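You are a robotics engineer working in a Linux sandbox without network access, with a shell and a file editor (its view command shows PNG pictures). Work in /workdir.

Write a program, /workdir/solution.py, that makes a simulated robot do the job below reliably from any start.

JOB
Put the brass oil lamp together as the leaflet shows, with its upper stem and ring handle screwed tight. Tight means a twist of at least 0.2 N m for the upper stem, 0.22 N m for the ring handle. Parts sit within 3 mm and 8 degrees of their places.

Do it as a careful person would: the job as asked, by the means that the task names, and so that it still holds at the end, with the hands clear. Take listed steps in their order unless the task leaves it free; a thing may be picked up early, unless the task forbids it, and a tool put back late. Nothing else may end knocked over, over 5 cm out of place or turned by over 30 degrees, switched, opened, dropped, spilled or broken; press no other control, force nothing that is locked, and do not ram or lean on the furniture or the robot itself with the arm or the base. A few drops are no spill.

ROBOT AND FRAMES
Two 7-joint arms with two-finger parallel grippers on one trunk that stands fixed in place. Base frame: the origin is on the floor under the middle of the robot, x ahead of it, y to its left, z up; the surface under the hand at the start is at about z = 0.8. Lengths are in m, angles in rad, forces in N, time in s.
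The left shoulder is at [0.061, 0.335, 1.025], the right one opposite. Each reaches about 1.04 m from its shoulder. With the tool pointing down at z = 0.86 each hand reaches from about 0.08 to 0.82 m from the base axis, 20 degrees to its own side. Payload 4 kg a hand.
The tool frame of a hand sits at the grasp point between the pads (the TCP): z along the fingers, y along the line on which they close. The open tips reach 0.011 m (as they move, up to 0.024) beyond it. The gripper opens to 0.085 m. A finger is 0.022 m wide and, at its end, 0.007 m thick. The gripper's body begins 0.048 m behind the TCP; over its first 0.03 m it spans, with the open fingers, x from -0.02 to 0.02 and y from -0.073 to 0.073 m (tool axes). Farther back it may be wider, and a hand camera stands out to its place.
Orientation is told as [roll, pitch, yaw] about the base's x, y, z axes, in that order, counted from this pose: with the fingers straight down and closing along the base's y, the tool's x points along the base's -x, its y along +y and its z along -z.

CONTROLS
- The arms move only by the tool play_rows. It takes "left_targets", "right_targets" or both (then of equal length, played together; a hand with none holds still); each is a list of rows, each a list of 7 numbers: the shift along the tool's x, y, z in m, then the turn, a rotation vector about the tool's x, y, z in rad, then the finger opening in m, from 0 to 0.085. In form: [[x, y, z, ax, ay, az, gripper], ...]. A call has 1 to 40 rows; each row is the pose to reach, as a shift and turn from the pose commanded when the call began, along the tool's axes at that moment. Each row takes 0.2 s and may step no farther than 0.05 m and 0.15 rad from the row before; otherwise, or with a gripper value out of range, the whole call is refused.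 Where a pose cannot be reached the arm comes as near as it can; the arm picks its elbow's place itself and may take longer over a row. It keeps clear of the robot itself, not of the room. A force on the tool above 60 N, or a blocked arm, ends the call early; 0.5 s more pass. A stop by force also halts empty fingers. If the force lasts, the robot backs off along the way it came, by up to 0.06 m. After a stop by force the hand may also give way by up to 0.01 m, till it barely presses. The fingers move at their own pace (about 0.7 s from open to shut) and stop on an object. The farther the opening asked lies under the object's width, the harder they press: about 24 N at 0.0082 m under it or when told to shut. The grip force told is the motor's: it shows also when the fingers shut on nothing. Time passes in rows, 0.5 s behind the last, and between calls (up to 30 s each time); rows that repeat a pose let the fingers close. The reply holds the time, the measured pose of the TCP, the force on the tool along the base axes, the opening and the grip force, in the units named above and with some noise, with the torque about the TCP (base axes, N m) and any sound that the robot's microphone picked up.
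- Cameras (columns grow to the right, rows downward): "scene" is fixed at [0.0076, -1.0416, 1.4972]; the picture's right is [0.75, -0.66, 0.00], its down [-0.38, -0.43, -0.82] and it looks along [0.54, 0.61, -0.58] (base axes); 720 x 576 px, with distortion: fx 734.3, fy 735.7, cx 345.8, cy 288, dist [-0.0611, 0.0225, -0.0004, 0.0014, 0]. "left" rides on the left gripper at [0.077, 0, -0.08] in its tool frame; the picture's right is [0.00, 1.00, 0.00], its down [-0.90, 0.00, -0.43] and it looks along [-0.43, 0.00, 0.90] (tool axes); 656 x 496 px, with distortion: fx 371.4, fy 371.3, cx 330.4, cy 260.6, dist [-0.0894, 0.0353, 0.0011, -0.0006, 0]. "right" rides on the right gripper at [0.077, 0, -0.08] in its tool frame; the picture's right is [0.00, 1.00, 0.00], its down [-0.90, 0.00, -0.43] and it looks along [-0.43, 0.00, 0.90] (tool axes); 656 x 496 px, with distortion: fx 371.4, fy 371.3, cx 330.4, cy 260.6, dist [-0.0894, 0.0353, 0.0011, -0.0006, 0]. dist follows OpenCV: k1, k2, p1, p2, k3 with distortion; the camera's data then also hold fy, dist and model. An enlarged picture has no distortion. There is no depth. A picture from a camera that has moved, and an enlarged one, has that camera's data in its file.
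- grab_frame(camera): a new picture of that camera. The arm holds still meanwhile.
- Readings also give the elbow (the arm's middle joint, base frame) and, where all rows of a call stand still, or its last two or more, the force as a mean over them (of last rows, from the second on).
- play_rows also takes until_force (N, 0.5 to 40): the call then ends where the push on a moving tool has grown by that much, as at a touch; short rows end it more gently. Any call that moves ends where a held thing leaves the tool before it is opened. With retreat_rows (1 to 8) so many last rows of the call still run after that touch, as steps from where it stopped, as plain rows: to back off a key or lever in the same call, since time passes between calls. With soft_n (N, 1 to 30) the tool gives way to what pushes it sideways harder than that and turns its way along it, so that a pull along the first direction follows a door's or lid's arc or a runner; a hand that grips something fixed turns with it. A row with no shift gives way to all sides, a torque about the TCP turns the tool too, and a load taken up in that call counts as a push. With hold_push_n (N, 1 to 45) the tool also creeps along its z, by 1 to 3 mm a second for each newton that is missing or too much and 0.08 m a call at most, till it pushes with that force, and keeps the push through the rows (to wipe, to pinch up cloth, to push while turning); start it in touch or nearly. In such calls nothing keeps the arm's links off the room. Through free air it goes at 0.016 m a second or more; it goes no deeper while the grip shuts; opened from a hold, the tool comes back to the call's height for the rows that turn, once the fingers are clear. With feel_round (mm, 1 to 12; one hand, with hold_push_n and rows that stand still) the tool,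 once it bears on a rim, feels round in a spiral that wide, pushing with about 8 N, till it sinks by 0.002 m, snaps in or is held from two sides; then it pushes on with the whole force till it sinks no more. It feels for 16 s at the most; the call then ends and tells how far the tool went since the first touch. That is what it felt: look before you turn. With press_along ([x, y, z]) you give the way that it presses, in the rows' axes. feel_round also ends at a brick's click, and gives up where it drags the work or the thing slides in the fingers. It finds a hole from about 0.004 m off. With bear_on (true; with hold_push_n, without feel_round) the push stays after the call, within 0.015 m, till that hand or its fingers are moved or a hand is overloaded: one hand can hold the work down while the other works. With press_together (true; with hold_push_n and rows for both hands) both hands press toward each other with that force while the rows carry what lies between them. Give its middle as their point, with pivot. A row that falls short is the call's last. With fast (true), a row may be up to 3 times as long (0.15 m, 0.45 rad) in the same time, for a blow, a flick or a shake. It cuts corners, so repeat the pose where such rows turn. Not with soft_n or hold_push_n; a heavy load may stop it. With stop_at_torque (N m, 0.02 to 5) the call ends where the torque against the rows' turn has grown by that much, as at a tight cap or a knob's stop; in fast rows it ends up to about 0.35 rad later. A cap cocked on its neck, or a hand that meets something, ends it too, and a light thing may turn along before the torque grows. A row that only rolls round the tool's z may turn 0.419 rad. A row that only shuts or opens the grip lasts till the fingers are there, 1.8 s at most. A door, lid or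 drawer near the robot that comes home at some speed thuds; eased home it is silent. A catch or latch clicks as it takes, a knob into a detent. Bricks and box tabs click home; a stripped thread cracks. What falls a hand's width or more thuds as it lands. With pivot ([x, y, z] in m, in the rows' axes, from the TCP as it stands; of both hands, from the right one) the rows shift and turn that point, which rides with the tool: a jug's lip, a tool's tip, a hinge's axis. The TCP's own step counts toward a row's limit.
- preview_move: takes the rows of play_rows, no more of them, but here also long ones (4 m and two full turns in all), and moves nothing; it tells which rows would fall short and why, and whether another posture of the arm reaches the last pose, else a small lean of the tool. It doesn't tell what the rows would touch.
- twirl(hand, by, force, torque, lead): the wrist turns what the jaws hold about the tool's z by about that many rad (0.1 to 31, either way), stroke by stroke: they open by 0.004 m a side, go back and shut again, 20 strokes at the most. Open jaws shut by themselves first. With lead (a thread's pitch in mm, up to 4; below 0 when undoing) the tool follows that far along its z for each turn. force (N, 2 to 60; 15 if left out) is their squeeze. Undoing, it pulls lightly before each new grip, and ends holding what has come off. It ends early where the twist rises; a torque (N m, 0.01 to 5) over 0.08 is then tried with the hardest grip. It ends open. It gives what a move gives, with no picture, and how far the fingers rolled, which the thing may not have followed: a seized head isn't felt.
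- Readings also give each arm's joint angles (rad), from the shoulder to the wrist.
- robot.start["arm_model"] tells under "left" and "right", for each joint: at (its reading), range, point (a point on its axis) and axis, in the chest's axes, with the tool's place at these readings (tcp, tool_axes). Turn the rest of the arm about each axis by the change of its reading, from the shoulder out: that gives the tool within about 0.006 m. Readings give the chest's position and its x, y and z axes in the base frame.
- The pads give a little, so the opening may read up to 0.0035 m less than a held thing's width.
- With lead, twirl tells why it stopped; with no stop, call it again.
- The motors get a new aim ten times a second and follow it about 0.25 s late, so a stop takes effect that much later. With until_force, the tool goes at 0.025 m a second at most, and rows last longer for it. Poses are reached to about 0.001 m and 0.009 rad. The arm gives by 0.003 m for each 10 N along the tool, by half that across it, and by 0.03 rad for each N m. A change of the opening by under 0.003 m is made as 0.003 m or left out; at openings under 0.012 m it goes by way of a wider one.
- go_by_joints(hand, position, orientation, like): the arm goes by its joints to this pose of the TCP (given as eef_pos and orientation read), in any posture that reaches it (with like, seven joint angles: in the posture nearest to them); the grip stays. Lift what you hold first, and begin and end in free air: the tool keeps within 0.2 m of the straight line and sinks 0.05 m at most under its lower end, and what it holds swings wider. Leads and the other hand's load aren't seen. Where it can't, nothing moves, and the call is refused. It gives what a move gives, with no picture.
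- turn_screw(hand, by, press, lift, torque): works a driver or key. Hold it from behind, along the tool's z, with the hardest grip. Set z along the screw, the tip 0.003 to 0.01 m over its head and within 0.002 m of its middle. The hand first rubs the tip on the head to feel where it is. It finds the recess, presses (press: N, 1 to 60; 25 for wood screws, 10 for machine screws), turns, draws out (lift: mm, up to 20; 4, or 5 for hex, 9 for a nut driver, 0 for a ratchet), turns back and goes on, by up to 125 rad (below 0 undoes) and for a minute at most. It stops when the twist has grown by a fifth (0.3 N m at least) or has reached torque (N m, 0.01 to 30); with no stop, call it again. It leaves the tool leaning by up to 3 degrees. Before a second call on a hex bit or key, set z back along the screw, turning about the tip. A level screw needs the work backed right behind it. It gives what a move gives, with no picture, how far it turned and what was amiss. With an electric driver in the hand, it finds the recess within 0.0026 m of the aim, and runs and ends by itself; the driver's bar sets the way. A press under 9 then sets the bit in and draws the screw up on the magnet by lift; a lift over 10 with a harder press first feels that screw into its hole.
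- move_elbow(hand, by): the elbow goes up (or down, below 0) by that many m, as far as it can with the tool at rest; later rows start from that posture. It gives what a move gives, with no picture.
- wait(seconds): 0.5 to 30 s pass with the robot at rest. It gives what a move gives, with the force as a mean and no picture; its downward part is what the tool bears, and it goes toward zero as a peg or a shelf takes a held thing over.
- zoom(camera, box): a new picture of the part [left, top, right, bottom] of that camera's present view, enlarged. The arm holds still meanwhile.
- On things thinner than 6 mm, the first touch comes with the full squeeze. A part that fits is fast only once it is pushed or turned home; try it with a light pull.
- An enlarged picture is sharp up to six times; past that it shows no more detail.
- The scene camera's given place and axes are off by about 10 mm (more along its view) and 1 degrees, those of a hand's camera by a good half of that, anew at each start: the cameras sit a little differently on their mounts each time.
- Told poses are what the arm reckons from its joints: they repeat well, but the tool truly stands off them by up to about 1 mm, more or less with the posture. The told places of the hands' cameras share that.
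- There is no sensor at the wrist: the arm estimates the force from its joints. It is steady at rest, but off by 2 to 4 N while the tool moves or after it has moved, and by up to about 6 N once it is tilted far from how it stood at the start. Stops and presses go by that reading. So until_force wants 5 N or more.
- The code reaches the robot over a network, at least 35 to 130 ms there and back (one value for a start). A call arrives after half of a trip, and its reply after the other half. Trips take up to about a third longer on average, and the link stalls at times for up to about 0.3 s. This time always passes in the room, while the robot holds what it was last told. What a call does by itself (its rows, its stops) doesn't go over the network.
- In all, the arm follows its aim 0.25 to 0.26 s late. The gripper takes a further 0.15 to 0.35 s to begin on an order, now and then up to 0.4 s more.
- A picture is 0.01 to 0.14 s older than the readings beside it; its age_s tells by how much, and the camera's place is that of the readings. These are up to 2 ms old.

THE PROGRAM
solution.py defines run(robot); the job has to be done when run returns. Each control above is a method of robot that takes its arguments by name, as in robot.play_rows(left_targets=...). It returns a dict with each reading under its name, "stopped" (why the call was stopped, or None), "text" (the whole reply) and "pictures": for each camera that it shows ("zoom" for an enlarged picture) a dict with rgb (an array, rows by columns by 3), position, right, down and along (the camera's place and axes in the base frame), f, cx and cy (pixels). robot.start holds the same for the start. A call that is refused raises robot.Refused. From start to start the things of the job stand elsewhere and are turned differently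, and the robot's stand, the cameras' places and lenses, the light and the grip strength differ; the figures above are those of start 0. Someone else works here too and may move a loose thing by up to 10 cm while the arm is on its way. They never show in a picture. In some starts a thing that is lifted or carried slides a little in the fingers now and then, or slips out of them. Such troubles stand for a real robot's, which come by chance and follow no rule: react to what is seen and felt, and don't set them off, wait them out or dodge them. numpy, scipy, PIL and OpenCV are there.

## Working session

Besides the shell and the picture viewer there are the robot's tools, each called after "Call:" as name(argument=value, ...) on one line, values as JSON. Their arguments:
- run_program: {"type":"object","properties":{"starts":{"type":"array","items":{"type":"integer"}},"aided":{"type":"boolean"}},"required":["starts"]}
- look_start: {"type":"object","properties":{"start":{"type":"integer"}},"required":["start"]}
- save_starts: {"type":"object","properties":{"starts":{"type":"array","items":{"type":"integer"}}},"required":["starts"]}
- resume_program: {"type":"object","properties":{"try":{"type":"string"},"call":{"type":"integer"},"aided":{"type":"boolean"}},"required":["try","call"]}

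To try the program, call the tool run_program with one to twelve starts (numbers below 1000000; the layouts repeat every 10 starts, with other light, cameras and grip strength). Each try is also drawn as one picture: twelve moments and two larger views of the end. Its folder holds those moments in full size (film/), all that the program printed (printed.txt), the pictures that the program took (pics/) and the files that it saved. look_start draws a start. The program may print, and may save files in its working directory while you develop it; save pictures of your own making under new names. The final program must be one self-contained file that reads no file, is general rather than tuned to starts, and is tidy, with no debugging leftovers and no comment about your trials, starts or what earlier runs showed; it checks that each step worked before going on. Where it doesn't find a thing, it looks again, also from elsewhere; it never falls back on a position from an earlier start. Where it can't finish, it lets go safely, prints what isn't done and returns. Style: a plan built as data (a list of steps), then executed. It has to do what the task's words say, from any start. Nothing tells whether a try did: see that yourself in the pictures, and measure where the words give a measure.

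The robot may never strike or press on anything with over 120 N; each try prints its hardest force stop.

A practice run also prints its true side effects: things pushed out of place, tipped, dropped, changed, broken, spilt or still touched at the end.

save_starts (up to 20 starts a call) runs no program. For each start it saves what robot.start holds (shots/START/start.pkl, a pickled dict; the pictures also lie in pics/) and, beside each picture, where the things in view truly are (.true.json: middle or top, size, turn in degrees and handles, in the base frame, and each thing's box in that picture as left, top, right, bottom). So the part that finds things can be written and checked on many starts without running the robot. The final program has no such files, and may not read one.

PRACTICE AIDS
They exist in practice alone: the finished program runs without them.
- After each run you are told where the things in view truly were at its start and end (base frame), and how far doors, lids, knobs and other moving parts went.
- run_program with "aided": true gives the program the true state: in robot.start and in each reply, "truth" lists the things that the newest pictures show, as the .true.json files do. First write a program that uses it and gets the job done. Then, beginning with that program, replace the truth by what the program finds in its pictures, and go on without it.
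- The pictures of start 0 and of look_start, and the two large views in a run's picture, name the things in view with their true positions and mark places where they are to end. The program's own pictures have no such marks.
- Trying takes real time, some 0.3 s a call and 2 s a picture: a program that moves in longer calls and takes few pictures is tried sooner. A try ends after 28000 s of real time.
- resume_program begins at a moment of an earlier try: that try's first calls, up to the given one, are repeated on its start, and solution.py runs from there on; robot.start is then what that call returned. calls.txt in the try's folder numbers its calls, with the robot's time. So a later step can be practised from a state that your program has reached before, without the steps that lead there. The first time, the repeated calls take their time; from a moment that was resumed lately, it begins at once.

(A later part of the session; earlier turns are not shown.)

```bash
cd /workdir && cat src/g_arm.py src/h_bench.py src/l_moves.py
```

```text
# ---------------------------------------------------------------- one arm of the robot

class Trouble(Exception):
    """A move or a check went wrong."""


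class Slip(Trouble):
    """The held thing has left the fingers."""


class Refusal(Trouble):
    """The robot would not do as it was told, and has not moved."""


TOOL_DOWN = np.diag([-1.0, 1.0, -1.0])
LOST_HOLD = "left the tool"


def tool_pose(p, yaw, tilt):
    """The tool leaning toward the heading yaw by tilt, with its camera on the upper side."""
    R = spin(np.add(yaw, np.pi))[..., :3, :3] @ TOOL_DOWN @ rot(np.multiply.outer(tilt, EY))
    return pose(R, p)


def between(A, B, step, turn=0.12):
    """Evenly spaced poses on the straight way from A to B, without A."""
    shift, twist = B[:3, 3] - A[:3, 3], rotvec(B[:3, :3] @ A[:3, :3].T)
    count = int(max(1, np.ceil(np.linalg.norm(shift) / step), np.ceil(np.linalg.norm(twist) / turn)))
    share = np.arange(1, count + 1)[:, None] / count
    return pose(rot(share * twist) @ A[:3, :3], A[:3, 3] + share * shift)


class Arm:
    def __init__(self, robot, hand, readings):
        self.robot, self.hand, self.readings = robot, hand, readings
        chest = pose(np.array(readings["chest axes"]).T, readings["chest position"])
        self.chain = Chain(readings["arm_model"][hand], chest, SIDE[hand])
        self.lens = {key: readings["pictures"][hand][key] for key in ("f", "cx", "cy", "dist")}
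        self.mount, self.camera_offset, self.offset = np.eye(4), np.zeros(3), np.zeros(3)
        self.grip, self.gain = WIDE_OPEN, np.ones(3, np.float32)
        self.trail, self.shunned = [], []
        self.load = self.hold = self.origin = self.stance = self.other = self.rest = None

    def read(self, name):
        return np.array(self.readings[f"{self.hand}_{name}"])

    @property
    def told(self):
        return pose(Rotation.from_euler("xyz", self.read("orientation")).as_matrix() @ TOOL_DOWN, self.read("eef_pos"))

    @property
    def T(self):
        return shifted(self.told, self.offset)

    @property
    def q(self):
        return self.read("joint angles")

    @property
    def gap(self):
        return float(self.read("finger_gap"))

    @property
    def body(self):
        return finger_shape(round(self.gap / MM), None), self.T

    @property
    def roll_left(self):
        """How far the last joint can still roll the tool clockwise."""
        return self.chain.limit[6, 1] - self.q[6] * np.sign(self.chain.axes[6] @ self.chain.home[:3, 2])

    def call(self, control, **arguments):
        """Uses a control, and checks that nothing has stopped it but what was asked to."""
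        try:
            reply = getattr(self.robot, control)(**arguments)
        except self.robot.Refused as refusal:
            raise Refusal(f"{control} was refused: {refusal}") from None
        self.readings.update({key: value for key, value in reply.items() if key != "pictures"})
        stopped, thing = reply.get("stopped") or "", self.load
        if thing:
            thing.T = self.T @ self.hold
            if LOST_HOLD in stopped or (self.gap < 2 * MM and thing.kind is not SHADE):
                self.load, thing.lost = None, True
                raise Slip(f"the {thing.kind.name} slipped out of the fingers")
        if stopped and LOST_HOLD not in stopped and not {"until_force", "stop_at_torque", "feel_round"} & set(arguments):
            raise Trouble(f"the {self.hand} arm was stopped: {stopped}")
        return reply

    def play(self, steps, **options):
        """Plays rows of shifts and turns; tells whether a touch or a twist ended them."""
        rows = np.c_[steps, np.full(len(steps), self.grip)].tolist()
        stopped = self.call("play_rows", **{f"{self.hand}_targets": rows}, **options)["stopped"]
        return bool(stopped) and LOST_HOLD not in stopped

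    def rows(self, tools, **options):
        """Takes the tool through these poses; tells whether a touch stopped it."""
        for first in range(0, len(tools), 40):
            D = inv(tools[first - 1] if first else self.T) @ tools[first:first + 40]
            if self.play(np.c_[D[:, :3, 3], rotvec(D[:, :3, :3])], **options):
                return True
        if np.linalg.norm((tools[-1] - self.T)[:3, 3]) > 12 * MM:
            raise Trouble(f"the {self.hand} arm fell short")
        return False

    def line(self, goal, step=0.02, **options):
        return self.rows(between(self.T, goal, step), **options)

    def roll(self, by, step, **options):
        """Turns the tool about its own axis; tells whether a twist stopped it."""
        angles = np.linspace(0, by, 1 + int(np.ceil(abs(by) / step)))[1:]
        return self.play(np.outer(angles, (0, 0, 0, 0, 0, 1)), **options)

    def fingers(self, opening):
        opening = float(np.clip(opening, 0, WIDE_OPEN))
        if opening != self.grip:
            self.grip = opening
            self.play(np.zeros((1, 6)))
            if self.readings["stopped"]:
                self.play(np.zeros((1, 6)))

    def swing_to(self, q):
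        """Goes by the joints to this posture."""
        T = self.chain.forward(q[None])[0][0]
        angles = Rotation.from_matrix(T[:3, :3] @ TOOL_DOWN).as_euler("xyz")
        self.call("go_by_joints", hand=self.hand, position=T[:3, 3].tolist(), orientation=angles.tolist(), like=q.tolist())

    def correct(self, view):
        view.T = shifted(view.told @ self.mount, self.camera_offset + self.offset)
        view.tool, view.gain = shifted(view.told_tool, self.offset), self.gain
        return view

    def frame(self):
        picture = self.call("grab_frame", camera=self.hand)["pictures"][self.hand]
        return self.correct(View(picture, self.hand, self.gap, self.told))

    def zoom(self, centre, radius):
        """An enlarged picture of the ball about centre."""
        lens, size = self.lens, np.array([656, 496])
        x = apply(inv(self.T @ CAMERA @ self.mount), centre)
        uv = x[:2] / max(x[2], 0.03)
        spread = min(uv @ uv, 1.5)
        uv = uv * (1 + lens["dist"][0] * spread + lens["dist"][1] * spread ** 2) * lens["f"] + (lens["cx"], lens["cy"])
        half = np.clip(lens["f"] * radius / max(x[2], 0.03), 41, 248) * size / size[1]
        uv = np.clip(uv, half, size - half)
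        box = np.r_[uv - half, uv + half].round().astype(int).tolist()
        picture = self.call("zoom", camera=self.hand, box=box)["pictures"]["zoom"]
        return self.correct(View(picture, self.hand, self.gap, self.told))


# ---------------------------------------------------------------- what stands on the table, and ways round it

MAT_THICKNESS = 14 * MM
SHADE_BLOCK = Shape(prism(oblong(8, 13.5), 0, 13))
FIELD_ORIGIN, FIELD_SIZE = np.array([0.36, -0.64]), np.array([0.70, 1.28])


class Bench:
    """The table with its mats, the lamp's parts and everything else that is in the way."""

    def __init__(self):
        self.table, self.edge = 0.8, (0.0, 0.0)
        self.mats, self.blocks, self.things = [], [], []
        self.clutter, self.spot, self.done, self.tried = np.empty((0, 3)), None, {}, []

    def part(self, kind):
        return next(thing for thing in self.things if thing.kind is kind)

    @property
    def loose(self):
        return [thing for thing in self.things if thing not in self.done.values()]

    @property
    def missing(self):
        """The sorts of part whose place is not known, once for each piece."""
        return [kind for kind in KINDS for _ in range(kind.count - sum(thing.kind is kind for thing in self.things))]

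    def add(self, thing):
        """Notes a part, and the block that holds it if it is a standing shade."""
        self.things.append(thing)
        T = pose(spin(heading(thing.T))[:3, :3], (*thing.T[:2, 3], self.table + MAT_THICKNESS))
        known = any(np.linalg.norm((block - T)[:2, 3]) < 0.01 for _, block in self.blocks)
        if thing.kind is SHADE and thing.T[2, 2] > 0.95 and not known:
            self.blocks.append((SHADE_BLOCK, T))

    def move(self, part, T):
        """Notes where a part stands; those that it bears go with it."""
        for thing in self.things:
            if thing.host is part:
                self.move(thing, T @ inv(part.T) @ thing.T)
        part.T = T

    def slide_lamp(self, by):
        foot = self.part(FOOT)
        self.move(foot, shifted(foot.T, by * (1, 1, 0)))

    def drop_lost(self):
        """Strikes off the parts that have gone astray and the steps done with them; gives those parts."""
        lost = [thing for thing in self.things if thing.lost]
        self.things = [thing for thing in self.things if not thing.lost]
        self.done = {step: thing for step, thing in self.done.items() if thing not in lost}
        return lost

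    def ground(self, points, border=3 * MM):
        """The height of the table or mat under these points."""
        unseen = (np.abs(points[..., 1]) > FIELD_SIZE[1] / 2) | (points[..., 0] > FIELD_ORIGIN[0] + FIELD_SIZE[0] - 0.05)
        height = self.table + np.where(points[..., 0] > np.polyval(self.edge, points[..., 1]) - 0.02, 0.33 * unseen, -0.15)
        for shape, T in self.mats:
            over = (np.abs(apply(inv(T), points)[..., :2]) < shape.high[:2] + border).all(-1)
            height[over] = self.table + MAT_THICKNESS
        return height

    def bodies(self, without=()):
        return self.mats + self.blocks + [thing.body for thing in self.things if thing not in without]

    def cloud(self, without=(), cell=3 * MM):
        bodies = self.bodies(without)[len(self.mats):]
        y = np.arange(-0.6, 0.6, 0.01)
        edges = [np.c_[np.polyval(self.edge, y) - 0.01, y, self.table + 0 * y]]
        edges += [apply(T, shape.edge_at[shape.edge_at[:, 2] > 0.013][::2]) for shape, T in self.mats]
        return np.concatenate([self.clutter, *edges] + [apply(T, shape.cloud(cell)) for shape, T in bodies])

    def above_ground(self, tools, points):
        """For each tool pose, how high the lowest of these points of the tool stands."""
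        at = points @ np.swapaxes(tools[:, :3, :3], 1, 2) + tools[:, None, :3, 3]
        return (at[..., 2] - self.ground(at)).min(1)


class Space:
    """The free space round one arm, as the bench stands now."""
    MARGIN = 22 * MM

    def __init__(self, bench, arm):
        self.bench, self.arm = bench, arm
        self.points = np.concatenate([bench.cloud([arm.load], 6 * MM), self.of_arm(arm.other, arm.other.q)])
        self.tree = cKDTree(self.points)
        self.load = apply(arm.hold, arm.load.kind.shape.cloud(8 * MM)) if arm.load else np.empty((0, 3))
        self.gap = max(arm.gap, arm.grip)
        self.headroom = max((kind.height for kind in bench.missing), default=0.0)

    @staticmethod
    def of_arm(arm, q, spare=0.0):
        """Points round an arm and its hand, with room to spare."""
        shell = unit([d for d in itertools.product((-1, 0, 1), repeat=3) if any(d)])
        links = arm.chain.spine(q[None])[0][:, None] + (0.075 + spare) * shell
        hand = apply(arm.chain.forward(q[None])[0][0], hand_corners(WIDE_OPEN))[::3, None] + (0.035 + spare) * shell[::2]
        return thin_out(np.concatenate([links.reshape(-1, 3), hand.reshape(-1, 3)]), 0.015)

    def distance(self, points, most):
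        return np.minimum(self.tree.query(points, distance_upper_bound=most)[0], most).min(-1, initial=most)

    def room(self, q):
        """For each posture, how far arm, hand and load stay from everything."""
        tools, spine = self.arm.chain.forward(q)[0], self.arm.chain.spine(q)
        load = self.load @ np.swapaxes(tools[:, :3, :3], 1, 2) + tools[:, None, :3, 3]
        return np.min([hand_room(tools, self.gap, self.points), self.distance(load, 0.03),
                       self.bench.above_ground(tools, np.r_[hand_corners(self.gap), self.load]) - self.headroom,
                       self.distance(spine, 0.1) - 0.06, (spine[..., 2] - self.bench.ground(spine)).min(1) - 0.06], 0)

    def raised(self, q):
        """Postures with the tool drawn back or lifted from where it is at q, and drawn in as far as the reach asks."""
        chain = self.arm.chain
        T = chain.forward(q[None])[0][0]
        inward = unit((apply(chain.chest, chain.shoulder) - T[:3, 3]) * (1, 1, 0))
        rises = self.bench.table + np.array([0.12, 0.2, 0.3, 0.4]) - T[2, 3]
        for shift in [-0.06 * T[:3, 2], 0.04 * UP, *np.outer(rises[rises > 0.05], UP)]:
            for back in (0.0, 0.04, 0.09, 0.16):
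                path = chain.follow(q, between(T, shifted(T, shift + back * inward), 0.06))
                if path is not None and np.isfinite(chain.strain(path[-1])):
                    yield path[-1]
                    break

    def scattered(self, start, goal, count=6000):
        """Postures strewn ever wider round the straight way from start to goal, clear of the trunk and over the table."""
        chain, chance = self.arm.chain, np.random.default_rng(len(self.arm.trail))
        q = start + (goal - start) * chance.random((count, 1)) + chance.normal(0, np.linspace(0.3, 0.8, count)[:, None], (count, 7))
        tools, _, joints = chain.forward(q)
        within = (np.abs(tools[:, :3, 3] - (0.6, 0.25 * chain.side, self.bench.table + 0.35)) < (0.28, 0.35, 0.25)).all(1)
        return q[np.isfinite(chain.strain(q)) & within & (joints[:, 5, 0] > 0.25) & (joints[:, 3, 1] * chain.side > 0.2)][:400]

    def route(self, start, goal):
        """Postures from start to goal between which the joints may go evenly, or None."""
        chain = self.arm.chain
        ends = chain.forward(np.array([start, goal]))[0][:, :3, 3]
        at_ends = np.minimum(self.room(np.array([start, goal])) - 3 * MM, self.MARGIN)

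        def advance(a, b):
            """The last posture with room round it on the way from a to b; near the ends less room will do."""
            q = np.linspace(a, b, 3 + int(np.abs(b - a) @ (30, 30, 25, 25, 14, 14, 5)))
            away = np.linalg.norm(chain.forward(q)[0][:, None, :3, 3] - ends, axis=-1)
            needed = np.minimum((at_ends + 0.1 * away).min(1), self.MARGIN)
            for first in range(1, len(q), 12):
                tight = self.room(q[first:first + 12]) < needed[first:first + 12]
                if tight.any():
                    return q[max(first + tight.argmax() - 2, 0)]
            return b

        def grow(tree, target):
            way = min(tree, key=lambda way: effort(way[-1], target))
            tree.append([*way, advance(way[-1], target)])
            return tree[-1]

        def shortened(way):
            far = next(k for k in range(len(way) - 1, 0, -1) if k == 1 or advance(way[0], way[k]) is way[k])
            return [way[0], *(shortened(way[far:]) if far < len(way) - 1 else way[-1:])]

        if advance(start, goal) is goal:
            return [start, goal]
        trees = [[[end]] + [[end, q] for q in self.raised(end) if advance(end, q) is q] for end in (start, goal)]
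        for out, home in sorted(itertools.product(*trees), key=lambda pair: way_length(pair[0] + pair[1][::-1]))[1:]:
            if advance(out[-1], home[-1]) is home[-1]:
                return out + home[::-1]
        for target in (*self.raised((start + goal) / 2), *self.arm.trail[:-7:-1], *self.scattered(start, goal)):
            for side in (0, 1):
                grown = grow(trees[side], target)
                met = grow(trees[1 - side], grown[-1])
                if met[-1] is grown[-1]:
                    return shortened((grown + met[-2::-1])[::1 - 2 * side])
        return None


def way_length(postures):
    return sum(effort(a, b) + 0.3 for a, b in zip(postures, postures[1:]))


def effort(a, b):
    """A measure of the way between postures."""
    return np.linalg.norm((b - a) * (1, 1, 1, 1, 0.7, 0.7, 0.5), axis=-1)


def go_evenly(arm, goal):
    """Takes the arm to a posture with all joints moving evenly: by rows if it is near, else by the joints."""
    start = arm.q
    arm.trail.append(start)
    pieces = int(np.ceil(np.abs(goal - start) @ (1, 1, 1, 1, 0.6, 0.6, 0.2) / 2.5))
    for q in np.linspace(start, goal, pieces + 1)[1:]:
        tools = arm.chain.forward(np.linspace(arm.q, q, 3 + int(10 * np.abs(q - arm.q).sum())))[0]
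        tools = shifted(tools, arm.T[:3, 3] - tools[0, :3, 3])
        by_rows = arm.chain.follow(arm.q, tools[1::3]) if np.abs(q - arm.q).max() < 0.9 else None
        if by_rows is None or np.abs(by_rows[-1] - q).max() > 0.2:
            with contextlib.suppress(Refusal):
                arm.swing_to(q)
                continue
        arm.rows(spaced(tools))


def spaced(tools, step=0.03, turn=0.11):
    """Poses along a path, as far apart as a row may go."""
    D = inv(tools[:-1]) @ tools[1:]
    length = np.maximum(np.linalg.norm(D[:, :3, 3], axis=1) / step, np.linalg.norm(rotvec(D[:, :3, :3]), axis=1) / turn)
    total = np.r_[0, np.cumsum(length + 1e-6)]
    at = np.linspace(0, total[-1], int(total[-1]) + 2)[1:]
    return pose(Slerp(total, Rotation.from_matrix(tools[:, :3, :3]))(at).as_matrix(),
                np.stack([np.interp(at, total, tools[:, k, 3]) for k in range(3)], 1))


# ---------------------------------------------------------------- getting about and choosing where to look from

OUTLOOKS = tool_pose((0, 0, 0), *np.reshape(np.meshgrid(np.arange(16) * np.pi / 8,
                                                       np.array([-50, -30, -10, 15, 35, 55, 75]) * DEG), (2, -1)))
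CLEAR_OF_FINGERS = unit((0, -0.2, 1))


def travel(bench, arm, q):
    """Takes an arm round everything to a posture; one that it fails to get to is shunned from then on."""
    route = Space(bench, arm).route(arm.q, q)
    try:
        if route is None:
            raise Trouble("there is no free way for the arm")
        for node in route[1:]:
            go_evenly(arm, node)
    except Trouble as trouble:
        arm.shunned += [] if isinstance(trouble, Slip) else [q]
        raise


def make_way(bench, arm):
    if effort(arm.q, arm.rest) > 0.25:
        travel(bench, arm, arm.rest)


def posture_for(arm, tool):
    """An easy posture near the present one that reaches a pose, or None."""
    (q,), (costs,) = arm.chain.postures(tool[None])
    best = np.argmin(costs + 0.15 * effort(q, arm.q))
    path = arm.chain.follow(q[best], [tool]) if np.isfinite(costs[best]) else None
    return None if path is None else path[-1]


def vantages(bench, arm, centre, radius, distances, worth, without=(), haste=0.35):
    """Free postures in which an arm's camera sees the ball about centre, the best first.

    worth gives a cost for each direction from there to the camera.
    """
    cameras = OUTLOOKS @ CAMERA
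    towards, points = -cameras[:, :3, :3] @ CLEAR_OF_FINGERS, bench.cloud([*without, arm.load], 6 * MM) - centre
    along = points @ towards.T
    in_the_way = (along > radius) & (along < max(distances)) & ((points ** 2).sum(1)[:, None] - along ** 2 < (0.8 * radius) ** 2)
    cost = worth(towards) + 3 * np.minimum(in_the_way.sum(0) * (3 * MM / radius) ** 2, 1)
    tools = np.concatenate([shifted(OUTLOOKS, centre + distance * towards - cameras[:, :3, 3]) for distance in distances])
    q, strain = arm.chain.postures(tools)
    cost = np.concatenate([cost + 0.3 * n for n in range(len(distances))])
    cost += 12 * np.maximum((centre[1] - tools[:, 1, 3]) * SIDE[arm.hand], 0)
    total = strain + haste * effort(q, arm.q) + cost[:, None]
    space = Space(bench, arm)
    for k in np.argsort(total.min(1))[:min(40, np.isfinite(total.min(1)).sum())]:
        path = arm.chain.follow(q[k, total[k].argmin()], tools[k:k + 1])
        if path is not None and space.room(path)[0] > Space.MARGIN:
            yield path[0]


def look_from(bench, arm, postures):
    """Goes to the first of these postures to which there is a free way; tells whether there was one."""
    space = Space(bench, arm)
    for q in itertools.islice(postures, 5):
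        route = space.route(arm.q, q)
        if route:
            for node in route[1:]:
                go_evenly(arm, node)
            return True
    return False


def choose_rest(bench, arm, spot):
    """Has an arm wait from now on at its own side, where its camera watches the lamp at this spot."""
    wanted = unit((-0.3, SIDE[arm.hand], 0.55))
    places = vantages(bench, arm, spot + 0.18 * UP, 0.03, (0.38, 0.42), lambda towards: 4 * angle_between(towards, wanted),
                      [bench.part(FOOT)], haste=0.0)
    arm.rest = next(places, arm.rest)
```

```bash
cd /workdir && cat src/k_grasp.py src/o_place.py
```

```text
# ---------------------------------------------------------------- ways to hold a part

PAD_HALF, PAD_LENGTH = 11 * MM, 37 * MM


@dataclass
class Holds:
    """Tool poses in a part's frame with the widths held and how poor each is; any of turns may be applied to them."""
    poses: np.ndarray
    widths: np.ndarray
    costs: np.ndarray
    turns: np.ndarray

    def __getitem__(self, some):
        return Holds(self.poses[some], self.widths[some], self.costs[some], self.turns)

    def fitting(self, kind):
        """Those with which nothing but the pads comes near the part, the best first."""
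        fits, openings = np.zeros(len(self.poses), bool), np.ceil(self.widths / MM) * MM + 3 * MM
        for opening in np.unique(openings):
            fits[openings == opening] = hand_room(self.poses[openings == opening], opening, kind.shape.cloud(2.5 * MM), 2 * MM) > 1 * MM
        return self[fits][np.argsort(self.costs[fits])]


def look_alikes(kind, steps=24):
    """The turns of a sort of part that make no difference to a grip."""
    count = kind.turns or steps
    turns = spin(np.arange(count) * 2 * np.pi / count)
    return np.r_[turns, turns @ pose(np.diag([1.0, -1.0, -1.0]), UP * kind.height)] if kind.flips else turns


def as_resting(thing):
    """The look-alike of a thing's pose that comes nearest to one of its sort's resting rotations."""
    poses = thing.T @ look_alikes(thing.kind, 360)
    return poses[(poses[:, 2, :3] @ np.array(resting(thing.kind))[:, 2].T).max(1).argmax()]


@functools.cache
def grasps(kind, rough=False):
    """The holds by a sort of part's listed grips, from all sides."""
    rows, offsets = [], MM * np.array(list(itertools.product((-8, -5, -2.5, 0, 2.5, 5, 8), (2, 3.5, 5.5, 8, 13))))
    for (width, closing, low, high), pitch in itertools.product([*kind.grips, *kind.rough_grips * rough], range(-120, 181, 5)):
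        tip, spots = fingertip(width * MM), np.outer(np.linspace(low, high, 5) * MM, UP)
        middle = pose(rot(UP * (closing - 90) * DEG) @ TOOL_DOWN @ rot(pitch * DEG * EY), spots[2])
        for across, depth in offsets[pitch % 2::2]:
            G = middle @ pose(p=(across, 0, depth - tip))
            x, _, z = apply(inv(G), spots).T
            touch = ramp(np.minimum(PAD_HALF - np.abs(x), tip - z), 0, 4.5 * MM).mean()
            if touch > 0.35:
                cost = 2.5 * (1 - touch) + 10 * abs(across) + 0.25 * min(abs(pitch - 44) * DEG, 1.5)
                rows.append((G, width * MM, cost))
    return Holds(*map(np.array, zip(*rows)), look_alikes(kind)).fitting(kind)


def pinches(thing, batches=12, count=1000):
    """Holds from above for a thing as it lies, wherever the two pads meet it squarely; good enough to shift it."""
    chance, T, shape = np.random.default_rng(0), as_resting(thing), thing.kind.shape
    points, found = shape.cloud(max(1.5 * MM, shape.radius / 20)).astype(np.float32), []
    for _ in range(batches):
        yaw, tilt, across, depth = chance.uniform((0, -50 * DEG, -9 * MM, 2 * MM), (2 * np.pi, 70 * DEG, 9 * MM, 12 * MM), (count, 4)).T
        lean = rot(np.outer(chance.normal(0, 7 * DEG, count), EX))
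        tips = inv(T) @ tool_pose(apply(T, chance.choice(points, count)), yaw, tilt) @ pose(lean, np.c_[across, 0 * yaw, depth])
        x, y, z = np.moveaxis((points - tips[:, None, :3, 3].astype(np.float32)) @ tips[:, :3, :3].astype(np.float32), 2, 0)
        margin = np.minimum(PAD_HALF - np.abs(x), np.minimum(-z, PAD_LENGTH + z))
        ends, margins, centres = [], [], []
        for side in (y, -y):
            ends.append(np.where(margin > 0, side, -1).max(1))
            touched = (margin > 0) & (side > ends[-1][:, None] - 0.3 * MM)
            margins.append(np.where(touched, margin, 0).max(1))
            centres.append(np.c_[(x * touched).sum(1), (z * touched).sum(1)] / np.maximum(touched.sum(1), 1)[:, None])
        widths, margins = sum(ends), np.minimum(*margins)
        skew = np.linalg.norm(centres[0] - centres[1], axis=1) / np.maximum(widths, 5 * MM)
        good = (margins > 2 * MM) & (skew < 0.25) & (widths > 3.5 * MM) & (widths < WIDE_OPEN - 6 * MM)
        shift = np.c_[0 * yaw, (ends[0] - ends[1]) / 2, -fingertip(np.clip(widths, 0, WIDE_OPEN))]
        found.append([part[good] for part in (tips @ pose(p=shift), widths, 1.5 + 4 * skew + 2 * ramp(margins, 6 * MM, 2 * MM))])
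    return Holds(*map(np.concatenate, zip(*found)), np.eye(4)[None]).fitting(thing.kind)


# ---------------------------------------------------------------- choosing how to take a part and put it down

BACK_OFF = np.array([8, 18, 30, 45]) * MM
OVER_GROUND, BESIDE_THINGS = 0.8 * MM, 1.5 * MM


@dataclass
class Goal:
    """Poses at which a part is held, how far it goes straight up from them, and a cost for the tool's poses there."""
    poses: np.ndarray
    rise: float
    cost: callable = lambda tools: 0.0


@dataclass
class Stance:
    """How the hand stands at a part: it comes or goes open by way of back, and laden by way of above."""
    cost: float
    tool: np.ndarray
    part: np.ndarray
    opening: float
    back: np.ndarray
    above: np.ndarray
    q_back: np.ndarray
    q_above: np.ndarray


class Stances:
    """All the ways in which one arm can hold a part at a goal."""

    def __init__(self, bench, arm, thing, goal, holds, widths):
        self.bench, self.arm, self.kind, poses = bench, arm, thing.kind, goal.poses
        self.poses, self.rise, self.widths = poses, goal.rise, widths
        self.tools = poses @ holds[:, None]
        middles = (poses @ pose(p=thing.kind.shape.middle))[:, :3, 3]
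        lowest = np.array([(tools[:, 2, :3] @ self.corners(n).T).min(1) + tools[:, 2, 3] for n, tools in enumerate(self.tools)])
        free = lowest > bench.ground(middles, -0.015) + OVER_GROUND
        _, first, group = np.unique(np.c_[holds[:, :3, :3].reshape(-1, 9), widths].round(3) + 0.0, True, True, axis=0)
        reach = np.full((len(first), len(poses)), np.inf)
        np.minimum.at(reach, group.ravel(), np.where(free, 0, np.inf))
        for some in np.array_split(np.argwhere(reach == 0), 1 + reach.size // 2000):
            reach[tuple(some.T)] = self.reaches(self.tools[first[some[:, 0]], some[:, 1]])[1].min(1) if len(some) else 0
        self.rough = np.where(free, reach[group.ravel()] + goal.cost(self.tools), np.inf)
        self.bound = self.rough.min(1)
        points = np.concatenate([bench.cloud([thing]), Space.of_arm(arm.other, arm.other.rest, Space.MARGIN)])
        away = cKDTree(middles).query(points)[0]
        self.points = np.r_[points[away < 0.08], thin_out(points[(away >= 0.08) & (away < 0.45)], 8 * MM)]
        self.tree = cKDTree(self.points)
        self.found = {}

    def corners(self, n):
        return hand_corners(round(self.widths[n] + 2 * MM, 3))

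    def reaches(self, tools):
        """Postures for tool poses with their costs; those that the arm has failed to get to cost more."""
        q, low = self.arm.chain.postures(tools)
        high = self.arm.chain.postures(shifted(tools, UP * self.rise))[1]
        shunned = sum(2 * ramp(effort(q, other), 1.0, 0.3) for other in self.arm.shunned)
        across = 3 * ramp(SIDE[self.arm.hand] * tools[:, 1:2, 3], -0.15, -0.35)
        return q, (low + high) / 2 + 0.08 * effort(q, self.arm.q) + across + shunned

    def best(self, n):
        """The best stance with the n-th hold, or None."""
        if n not in self.found:
            self.found[n] = self.search(n)
        return self.found[n]

    def search(self, n):
        options = np.argsort(self.rough[n])[:min(40, np.isfinite(self.rough[n]).sum())]
        clear = self.bench.above_ground(self.tools[n, options], self.corners(n))
        options, clear = options[clear > OVER_GROUND], clear[clear > OVER_GROUND]
        room = hand_room(self.tools[n, options], self.widths[n] + 6 * MM, self.points, 10 * MM)
        costs = np.where(room > BESIDE_THINGS, self.rough[n, options] + ramp(clear, 5 * MM, OVER_GROUND) ** 2, np.inf)
        bounds, best = costs + self.cramped(room), None
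        for k in np.argsort(bounds)[:4]:
            if bounds[k] < (best.cost if best else np.inf):
                stance = self.checked(n, options[k], costs[k])
                best = stance if stance and (not best or stance.cost < best.cost) else best
        return best

    @staticmethod
    def cramped(room):
        return ramp(room, 10 * MM, BESIDE_THINGS) ** 2

    def follow(self, q, tools):
        """The postures along these tool poses if they are easy and free, else None."""
        chain = self.arm.chain
        path = chain.follow(q, tools)
        if path is None or np.isinf(chain.strain(path)).any():
            return None
        return path if self.tree.query(chain.spine(path), distance_upper_bound=0.08)[0].min() > 0.07 else None

    def checked(self, n, k, base_cost):
        tool, width = self.tools[n, k], self.widths[n]
        above = shifted(tool, np.outer(np.linspace(0, self.rise, 2 + int(self.rise / 0.015)), UP))
        laden = hand_room(above, width, self.points, 10 * MM).min()
        (q,), (costs,) = self.reaches(tool[None])
        paths = (self.follow(start, above[[0, len(above) // 2, -1]]) for start in q[np.argsort(costs)[:min(3, np.isfinite(costs).sum())]])
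        rising = next((path for path in paths if path is not None), None) if laden > BESIDE_THINGS else None
        if rising is None:
            return None
        own, best = apply(self.poses[k], self.kind.shape.cloud(3 * MM)), None
        ways = [(-tool[:3, 2], 0.0), (UP, 0.1)]
        ways += [(tool[:3, 0], 0.5), (-tool[:3, 0], 0.5)] if self.rise == 0 else []
        for spare, (way, extra) in itertools.product((18 * MM, 11 * MM, 6 * MM), ways):
            cost = base_cost + extra + 0.7 * ramp(spare, 18 * MM, 6 * MM) ** 2
            if best and cost + self.cramped(laden) >= best.cost:
                continue
            opening, back = min(width + spare, WIDE_OPEN), shifted(tool, np.outer(np.r_[0, BACK_OFF], way))
            room = min(hand_room(back, opening, self.points, 10 * MM).min(), hand_room(back[1:], opening, own, 3 * MM).min() * 4,
                       self.bench.above_ground(back, hand_corners(opening)).min() * 10, laden)
            cost += self.cramped(room)
            leaving = self.follow(rising[0], back[-1:]) if room > BESIDE_THINGS and not (best and cost >= best.cost) else None
            if leaving is not None:
                best = Stance(cost, tool, self.poses[k], opening, back[-1], above[-1], leaving[-1], rising[-1])
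        return best


@dataclass
class Transfer:
    cost: float
    arm: Arm
    thing: Thing
    hold: np.ndarray
    width: float
    pick: Stance
    place: Stance


def plan_transfer(bench, arm, thing, holds, goals, beat=np.inf):
    """The best way for one arm to take a thing by one of these holds to one of these goals, or None."""
    T = as_resting(thing)
    lever = np.cross(T[2, :3], thing.kind.shape.cloud(3 * MM).mean(0) - (holds.poses @ pose(p=0.012 * UP))[:, :3, 3])
    costs = holds.costs + np.linalg.norm(lever, axis=1) / 0.05 * (abs(T[2, 2]) < 0.8 or len(holds.turns) == 1)
    for kind, hand, hold in bench.tried:
        alike = (holds.poses[:, :3, :3] * hold[:3, :3]).sum((1, 2)) > 1 + 2 * np.cos(30 * DEG)
        costs = costs + 0.6 * (kind is thing.kind and hand == arm.hand) * alike
    picks, best = Stances(bench, arm, thing, Goal(T @ holds.turns, 0.035), holds.poses, holds.widths), None
    for goal in goals:
        some = [n for n in np.nonzero(costs + picks.bound < beat)[0] if picks.found.get(n, True)]
        if not some:
            break
        places = Stances(bench, arm, thing, goal, holds.poses[some], holds.widths[some])
        bound = (costs + picks.bound)[some] + places.bound
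        for m in np.argsort(bound):
            if bound[m] >= beat:
                break
            n = some[m]
            pick = picks.best(n)
            place = pick and costs[n] + pick.cost + places.bound[m] < beat and places.best(m)
            cost = costs[n] + pick.cost + place.cost + 0.15 * max(effort(pick.q_above, place.q_above) - 1.5, 0) if place else np.inf
            if cost < beat:
                best = Transfer(cost, arm, thing, holds.poses[n], holds.widths[n], pick, place)
                beat = 0.9 * best.cost - 0.1
    return best


# ---------------------------------------------------------------- room on the table

RING_TOP, FOOT_ROOM = 0.285, 0.075
YAWS = spin(np.arange(24) * np.pi / 12)


def lamp_spot(bench, arms):
    """A place for the foot on the bare table, near enough for a hand to come straight down on the lamp's top."""
    y, back = (g.ravel() for g in np.meshgrid(np.arange(-0.16, 0.161, 0.005), np.arange(0.075, 0.26, 0.005)))
    spots = np.c_[np.polyval(bench.edge, y) + back, y, np.full(len(y), bench.table)]
    cost = np.min([arm.chain.postures(tool_pose(spots + RING_TOP * UP, 0, 0))[1].min(1) for arm in arms.values()], 0)
    cost += 0.6 * ramp(back, 0.11, 0.075) + 2 * np.abs(y - bench.part(FOOT).T[1, 3])
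    cost[bench.ground(spots, FOOT.shape.high[0] + 5 * MM) > bench.table] = np.inf
    if len(bench.clutter):
        cost += 5 * ramp(cKDTree(bench.clutter[:, :2]).query(spots[:, :2])[0], 0.2, 0.08) ** 2
    for thing in bench.things:
        if thing.kind is not FOOT:
            away = reach_of(thing, spots)
            cost += 0.6 * (away < FOOT_ROOM) + 0.15 * ramp(away, FOOT_ROOM + 0.03, FOOT_ROOM)
    if np.isinf(cost.min()):
        raise Trouble("the table has no free place for the foot within reach")
    return spots[cost.argmin()]


def reach_of(thing, spots):
    """How near a thing comes to each of these spots, seen from above."""
    return cKDTree(apply(thing.T, thing.kind.shape.cloud(3 * MM))[:, :2]).query(spots[..., :2])[0]


def free_spots(bench, thing, count=4):
    """Level places with room round them where a thing can be put for a while, each with its cost."""
    radius, grid = thing.kind.shape.radius, field_points(0.015).reshape(-1, 2)
    spots = np.c_[grid, bench.ground(np.c_[grid, grid[:, 0]], radius + 3 * MM)]
    points = np.concatenate([bench.clutter] + [apply(T, shape.cloud(6 * MM)) for shape, T in bench.bodies([thing])[len(bench.mats):]])
    room = np.minimum(cKDTree(points[:, :2]).query(grid)[0], np.linalg.norm(grid - bench.spot[:2], axis=1) - FOOT_ROOM - 0.01) - radius
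    inside = spots[:, 0] - np.polyval(bench.edge, spots[:, 1]) - radius
    cost = 2 * ramp(room, 0.07, 0.005) ** 2 + ramp(inside, 0.08, 0.02) + 3 * np.abs(spots[:, 0] - 0.58) + np.linalg.norm(spots - thing.middle, axis=1)
    level = spots[:, 2] == bench.ground(spots, -min(radius + 3 * MM, 0.04))
    cost[(room < 0.005) | (inside < 0.02) | (np.abs(spots[:, 1]) > 0.42) | (spots[:, 0] > 0.8) | ~level] = np.inf
    for _ in range(count):
        if np.isfinite(cost.min()):
            spot = spots[cost.argmin()]
            yield spot, cost.min()
            cost[np.linalg.norm(spots - spot, axis=1) < 0.08] = np.inf


def table_goals(bench, thing):
    """Free places on the table for a thing, with the poses in which it can rest there; the more upright the better."""
    kind = thing.kind
    for spot, cost in free_spots(bench, thing):
        lying = [grounded(bench, kind, R @ turn[:3, :3], spot) for R in resting(kind)[kind is WICK:]
                 for turn in look_alikes(kind, 1)[:None if kind.turns and abs(R[2, 2]) < 0.99 else 1]]
        poses = np.concatenate([pose(p=spot) @ YAWS @ pose(p=-spot) @ T for T in lying])
        poses = poses[bench.above_ground(poses, kind.shape.vertices) > -1 * MM]
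        yield Goal(poses, 0.03, lambda tools, costs=cost + 3 * angle_between(poses[:, :3, 2], UP): costs)
```

```bash
cd /workdir && cat src/c_parts.py src/f_chain.py
```

```text
# ---------------------------------------------------------------- the lamp's parts, in mm, each standing upright

@dataclass(eq=False)
class Kind:
    """A sort of part.

    grips: (width, heading of the closing line in degrees, lowest and highest place that the pads touch).
    turns: how many turns about its axis look alike, 0 for a round part.
    brass: the heights between which it always shows brass.
    rough_grips: further grips, good enough to shift it but not to mount it.
    """
    name: str
    shape: Shape
    grips: list
    turns: int = 0
    flips: bool = False
    count: int = 1
    brass: tuple = (0, 200)
    rough_grips: tuple = ()

    @property
    def height(self):
        return self.shape.high[2]


def font_lofts():
    lofts = [lathe([(4.3, 0), (14.7, 0), (24.4, 6), (27.5, 15.6), (26.5, 24), (25.1, 40), (21.8, 40), (21.8, 6),
                    (7, 6), (7, 34), (4.3, 34)])]
    for quarter in spin(np.arange(4) * np.pi / 2):
        lofts += [apply(quarter, loft) for loft in (
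            tube((24, 0, 14.9), (42.5, 0, 13.2), 4.7), tube((42.5, 0, 13.2), (55.5, 0, 21), 4.7),
            lathe([(0, 21), (5.7, 21), (9, 25.2), (9, 40), (5.2, 40), (5.2, 29), (0, 29)], 20,
                  pose(p=CUP_RADIUS * EX)))]
    return lofts


def bar_lofts():
    lofts = [lathe([(4.3, 0), (10, 0), (10, 14.2), (4.3, 14.2)])]
    for x in (SLOT_RADIUS / MM, -SLOT_RADIUS / MM):
        lofts += [prism(oblong(21.9, 2.8, np.sign(x) * 30.9), 3, 9.2),
                  prism(oblong(5.3, 12.2, x), 0.6, 16, pocket=(oblong(2.35, 8.4, x), 3))]
    return lofts


def ring_lofts():
    around = np.arange(16) * np.pi / 8
    return [lathe([(4.4, 0), (10.9, 0), (10.9, 11.8), (5.9, 18), (0, 18), (0, 10), (4.4, 10)], 24),
            lathe(np.c_[16 + 3.25 * np.cos(around), 3.25 * np.sin(around)], 32, pose(rot(EX * np.pi / 2), UP * 34.9 * MM))]


def shade_lofts():
    half = [(7.6, 12.1), (23.8, 28.3), (26.7, 49.9), (19.9, 65.5)]
    on_edge = pose(np.array([[0.0, 0, 1], [1, 0, 0], [0, 1, 0]]))
    return [prism(half + [(0, 72.5)] + [(-y, z) for y, z in half[::-1]], -0.95, 0.95, on_edge),
            prism(oblong(7.5, 6.05, 0, 6.05), -1.95, 1.95, on_edge)]


CUP_RADIUS, SLOT_RADIUS = 58 * MM, 58 * MM

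FOOT = Kind("lamp foot", Shape(lathe(
    [(0, 0), (64.6, 0), (64.8, 3.8), (64.1, 6.2), (52, 13.1), (23, 20), (15.7, 23.7), (16.1, 26.1), (16.3, 27.7),
     (3.6, 27.7), (3.6, 171), (3, 172), (0, 172)], 48)), [(7.8, 0, 125, 145)])
BALUSTER = Kind("baluster", Shape(lathe(
    [(4.4, 0), (13.8, 0), (14, 3.9), (8.9, 7), (14.4, 14), (14.8, 17.6), (8.9, 31), (12.8, 33.8), (13, 38),
     (4.4, 38)])), [(32.5, 0, 13, 19)])
PAN = Kind("drip pan", Shape(lathe(
    [(4.4, 0), (30, 0), (53.7, 7.6), (54.1, 8.3), (52.8, 8.1), (30, 2), (12.1, 2), (12.1, 15.8), (4.4, 15.8)], 48)),
    [(24.2, 0, 7, 16)])
BEAD = Kind("brass bead", Shape(lathe([(4.4, 0), (9, 0), (13.2, 5), (13.2, 13), (9, 18), (4.4, 18)])),
            [(27, 0, 6, 12)], flips=True)
FONT = Kind("oil font", Shape(*font_lofts()), [(55.4, 45, 15, 24)], turns=4)
WICK = Kind("wick holder", Shape(lathe(
    [(0, 0), (2.7, 0), (4.55, 2), (4.55, 12), (7.75, 12), (7.75, 25.6), (3.3, 28.3), (3.3, 34), (2, 36.5), (0, 36.5)], 24)),
    [(15.8, 0, 13, 25)], count=4, brass=(0, 28))
LID = Kind("font lid", Shape(lathe([(4.4, 0), (25.8, 0), (26, 2.8), (20.2, 7.7), (10, 10), (10, 20), (4.4, 20)])),
           [(20, 0, 12, 20)])
STEM = Kind("upper stem", Shape(lathe(
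    [(4, 0), (12.9, 0), (12.9, 16.1), (6.8, 20), (10.5, 27.7), (6.8, 34.2), (11.9, 37), (11.9, 40), (3.75, 40),
     (3.75, 75), (3, 76), (0, 76), (0, 12), (4, 12)], 24)), [(26.2, 0, 7, 16), (7.6, 0, 48, 62)])
BAR = Kind("shade bar", Shape(*bar_lofts()), [(20, 90, 3, 13)], turns=2)
COLLAR = Kind("fluted collar", Shape(
    lathe([(4.8, 1.6), (9.4, 1.6), (14.4, 4.8), (14.4, 11.2), (13.7, 12), (4.8, 12)], 32, flutes=(8, 0.128)),
    lathe([(4.4, 1), (5.4, 0), (8.9, 0), (8.9, 1.6), (4.4, 1.6)])), [(27, 22.5, 5.5, 11.5), (29, 0, 5.5, 11.5)], turns=8)
RING = Kind("ring handle", Shape(*ring_lofts()), [(22, 90, 3, 11), (22, 0, 2, 10), (6.4, 90, 46, 53)], turns=2,
            rough_grips=((38.5, 0, 34, 36),))
SHADE = Kind("lamp shade", Shape(*shade_lofts()), [(2, 0, 50, 62)], turns=2, count=2, brass=(13, 74))
KINDS = (FOOT, FONT, PAN, BAR, SHADE, LID, STEM, RING, BALUSTER, BEAD, COLLAR, WICK)


@dataclass(eq=False)
class Thing:
    """One part: its pose, the part that bears it once it is mounted, and whether it has gone astray."""
    kind: Kind
    T: np.ndarray
    host: "Thing" = None
    lost: bool = False

    @property
    def body(self):
        return self.kind.shape, self.T

    @property
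    def middle(self):
        return apply(self.T, self.kind.shape.middle)

    @property
    def corners(self):
        return apply(self.T, self.kind.shape.vertices)


# ---------------------------------------------------------------- the gripper, in its tool frame

CAMERA = pose(rot(rotvec(np.array([[0, -0.9026, -0.4305], [1, 0, 0], [0, -0.4305, 0.9026]]))), (0.077, 0.0, -0.081))
WIDE_OPEN = 0.085


def fingertip(gap):
    """How far beyond the TCP the fingers reach."""
    return np.sqrt(0.05706 ** 2 - (0.0375 - (WIDE_OPEN - gap) / 2) ** 2) - 0.032


def gripper_boxes(gap):
    """Lower and upper corners of boxes that hold the half of the hand at positive y."""
    tip, y = fingertip(gap) / MM, gap / 2 / MM
    boxes = [((-11, y, tip - 38), (11, y + 7.5, tip)),
             ((-8, y, tip - 38), (8, y + 13.5, tip - 12)),
             ((-14, y + 1, tip - 58), (14, y + 32, tip - 36)),
             ((-20, min(y + 1, 7 + y / 3), -48), (20, y + 22, tip - 42)),
             ((-21, -75, -82), (21, 75, -47)),
             ((-54, -30, -122), (0, 30, -78)),
             ((0, -25, -120), (97, 25, -77)),
             ((0, -50, -165), (93, 50, -130)),
             ((-46, -46, -330), (46, 46, -82))]
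    return np.moveaxis(np.array(boxes, np.float32), 1, 0) * MM


@functools.cache
def finger_shape(gap_mm, boxes=3):
    """The fingers, or with more of the boxes the whole hand."""
    low, high = gripper_boxes(gap_mm * MM)[:, :boxes] / MM
    return Shape(*[prism(oblong((b[0] - a[0]) / 2 + 1.5, (b[1] - a[1]) / 2 + 0.7, 0, side * (a[1] + b[1]) / 2), a[2], b[2] + 1.5)
                   for a, b in zip(low, high) for side in (1, -1)])


def fingers_in(view):
    """The fingers that stand in a hand camera's own picture."""
    return [(finger_shape(round(view.gap / MM)), view.tool)]


def hand_room(tools, gap, points, most=30 * MM):
    """For each tool pose, how far the hand stays from the nearest of these points; below zero if it is inside."""
    low, high = gripper_boxes(gap)
    room = np.full(len(tools), most)
    points = points.astype(np.float32)
    for first in range(0, len(tools), 40):
        T = tools[first:first + 40].astype(np.float32)
        local = (points - T[:, None, :3, 3]) @ T[:, :3, :3]
        local[..., 1] = np.abs(local[..., 1])
        k, n = np.nonzero(((local > low.min(0) - most) & (local < high.max(0) + most)).all(-1))
        out = np.maximum(low - local[k, n, None], local[k, n, None] - high)
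        distance = np.sqrt((np.maximum(out, 0) ** 2).sum(-1)) + np.minimum(out.max(-1), 0)
        np.minimum.at(room, first + k, distance.min(-1, initial=most))
    return room


@functools.lru_cache(64)
def hand_corners(gap):
    """Corners and edge middles of the hand's boxes."""
    low, high = gripper_boxes(gap)
    mix = np.array(list(itertools.product((0, 1), (0, 1), (0, 0.5, 1))))
    half = (low[:, None] + (high - low)[:, None] * mix).reshape(-1, 3)
    return np.concatenate([half, half * (1, -1, 1)])


# ---------------------------------------------------------------- an arm's kinematics

def euler_zyz(R):
    """Both sets of z-y-z angles of rotations, along a new next to last axis."""
    a, c = np.arctan2(R[..., 1, 2], R[..., 0, 2]), np.arctan2(R[..., 2, 1], -R[..., 2, 0])
    b = np.arccos(np.clip(R[..., 2, 2], -1, 1))
    return np.stack([np.stack([a, b, c], -1), np.stack([a + np.pi, -b, c + np.pi], -1)], -2)


class Chain:
    """Seven joints: a shoulder and a wrist of three each, with an elbow between."""
    SWIVELS = np.linspace(-0.6, 1.2, 7)

    def __init__(self, model, chest, side):
        T = np.eye(4)
        axes, points = [], []
        for axis, point, angle in zip(unit(model["axis"]), np.array(model["point"]), model["at"]):
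            axes.append(T[:3, :3] @ axis)
            points.append(apply(T, point))
            T = T @ pose(p=point) @ pose(rot(-angle * axis)) @ pose(p=-point)
        self.home = T @ pose(rot(rotvec(np.array(model["tool_axes"]).T)), model["tcp"])
        self.axes, self.points, self.chest, self.side = np.array(axes), np.array(points), chest, side
        self.limit = np.array(model["range"])
        self.upper, self.fore, self.hand = np.diff([*self.points[[1, 3, 5], 2], self.home[2, 3]])
        self.shoulder = np.array([*self.points[0, :2], self.points[1, 2]])

    def forward(self, q):
        """Tool poses, joint axes and points on them for a stack of postures."""
        R, t = np.tile(self.chest[:3, :3], (len(q), 1, 1)), np.tile(self.chest[:3, 3], (len(q), 1))
        turns = rot((q[..., None] * self.axes).reshape(-1, 3)).reshape(-1, 7, 3, 3)
        axes, points = np.empty((2, len(q), 7, 3))
        for j in range(7):
            axes[:, j], points[:, j] = R @ self.axes[j], R @ self.points[j] + t
            R = R @ turns[:, j]
            t = points[:, j] - R @ self.points[j]
        return pose(R, t) @ self.home, axes, points

    def strain(self, q):
        """How awkward postures are; endless beyond the joints' ranges."""
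        spare = np.minimum(q - self.limit[:, 0], self.limit[:, 1] - q)
        cost = (ramp(spare, 0.7, 0.1) ** 2).sum(-1) + 0.4 * ramp(np.abs(q[..., 5]), 0.4, 0.1)
        cost += 0.03 * (q[..., [0, 2, 4, 6]] ** 2).sum(-1)
        return np.where((spare > (0.1, 0.1, 0.1, 0.22, 0.1, 0.1, 0.1)).all(-1), cost, np.inf)

    def crowding(self, elbow, wrist):
        """A cost for an elbow or wrist, in the chest's frame, that comes near the trunk or over to the other arm's side."""
        near = np.maximum(ramp(elbow[..., 1] * self.side, 0.27, 0.15) * ramp(elbow[..., 0], 0.38, 0.28),
                          ramp(wrist[..., 1] * self.side, 0.34, 0.24) * ramp(wrist[..., 0], 0.28, 0.19))
        near = np.maximum(near, ramp(wrist[..., 1] * self.side, -0.03, -0.22))
        return np.where(near < 1, 2 * near ** 2, np.inf)

    def postures(self, tools):
        """For each tool pose, postures that reach it to a few mm, and how awkward each is."""
        T = inv(self.chest) @ tools
        wrist = T[:, :3, 3] - self.hand * T[:, :3, 2] - self.shoulder
        along = unit(wrist)[:, None]
        bend = np.arccos(np.clip(((wrist ** 2).sum(1) - self.upper ** 2 - self.fore ** 2) / (2 * self.upper * self.fore), -1, 1))
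        lift = np.arctan2(self.fore * np.sin(bend), self.upper + self.fore * np.cos(bend))[:, None, None]
        above = unit(UP - along * along[..., 2:])
        out = np.cos(self.SWIVELS)[:, None] * above + np.sin(self.SWIVELS)[:, None] * self.side * np.cross(above, along)
        z, y = np.cos(lift) * along + np.sin(lift) * out, np.cross(out, along)
        upper = np.stack([np.cross(y, z), y, z], -1)
        fore = upper @ rot(np.outer(bend, EY))[:, None]
        q = np.empty((len(T), len(self.SWIVELS), 2, 2, 7))
        q[..., :3], q[..., 3] = euler_zyz(upper)[:, :, :, None], bend[:, None, None, None]
        q[..., 4:] = euler_zyz(np.swapaxes(fore, -1, -2) @ (T[:, :3, :3] @ self.home[:3, :3].T)[:, None])[:, :, None]
        q = wrap(q * np.sign(self.axes.sum(1)))
        crowded = self.crowding(self.shoulder + self.upper * z, (self.shoulder + wrist)[:, None])
        cost = self.strain(q) + (0.35 * (self.SWIVELS - 0.3) ** 2 + crowded)[..., None, None]
        return q.reshape(len(T), -1, 7), cost.reshape(len(T), -1)

    def follow(self, q, tools):
        """The postures that take the tool through these poses with least motion, or None if it falls short."""
        path = []
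        for goal in tools:
            for _ in range(14):
                (T,), (axes,), (points,) = self.forward(q[None])
                error = np.r_[goal[:3, 3] - T[:3, 3], 0.3 * rotvec(goal[:3, :3] @ T[:3, :3].T)]
                if np.linalg.norm(error) < 0.3 * MM:
                    break
                J = np.c_[np.cross(axes, T[:3, 3] - points), 0.3 * axes].T
                step = J.T @ np.linalg.solve(J @ J.T + 5e-5 * np.eye(6), error)
                q = q + step * min(1, 0.3 / np.abs(step).max())
            else:
                return None
            if (q < self.limit[:, 0] + 0.04).any() or (q > self.limit[:, 1] - 0.04).any():
                return None
            path.append(q)

    def spine(self, q):
        """Points along the upper arm and the forearm for a stack of postures."""
        shoulder, elbow, wrist = np.moveaxis(self.forward(q)[2][:, [1, 3, 5], None], 1, 0)
        share = np.linspace(0, 1, 8)[:, None]
        return np.concatenate([shoulder + (elbow - shoulder) * share[3:], elbow + (wrist - elbow) * share[1:]], 1)
```

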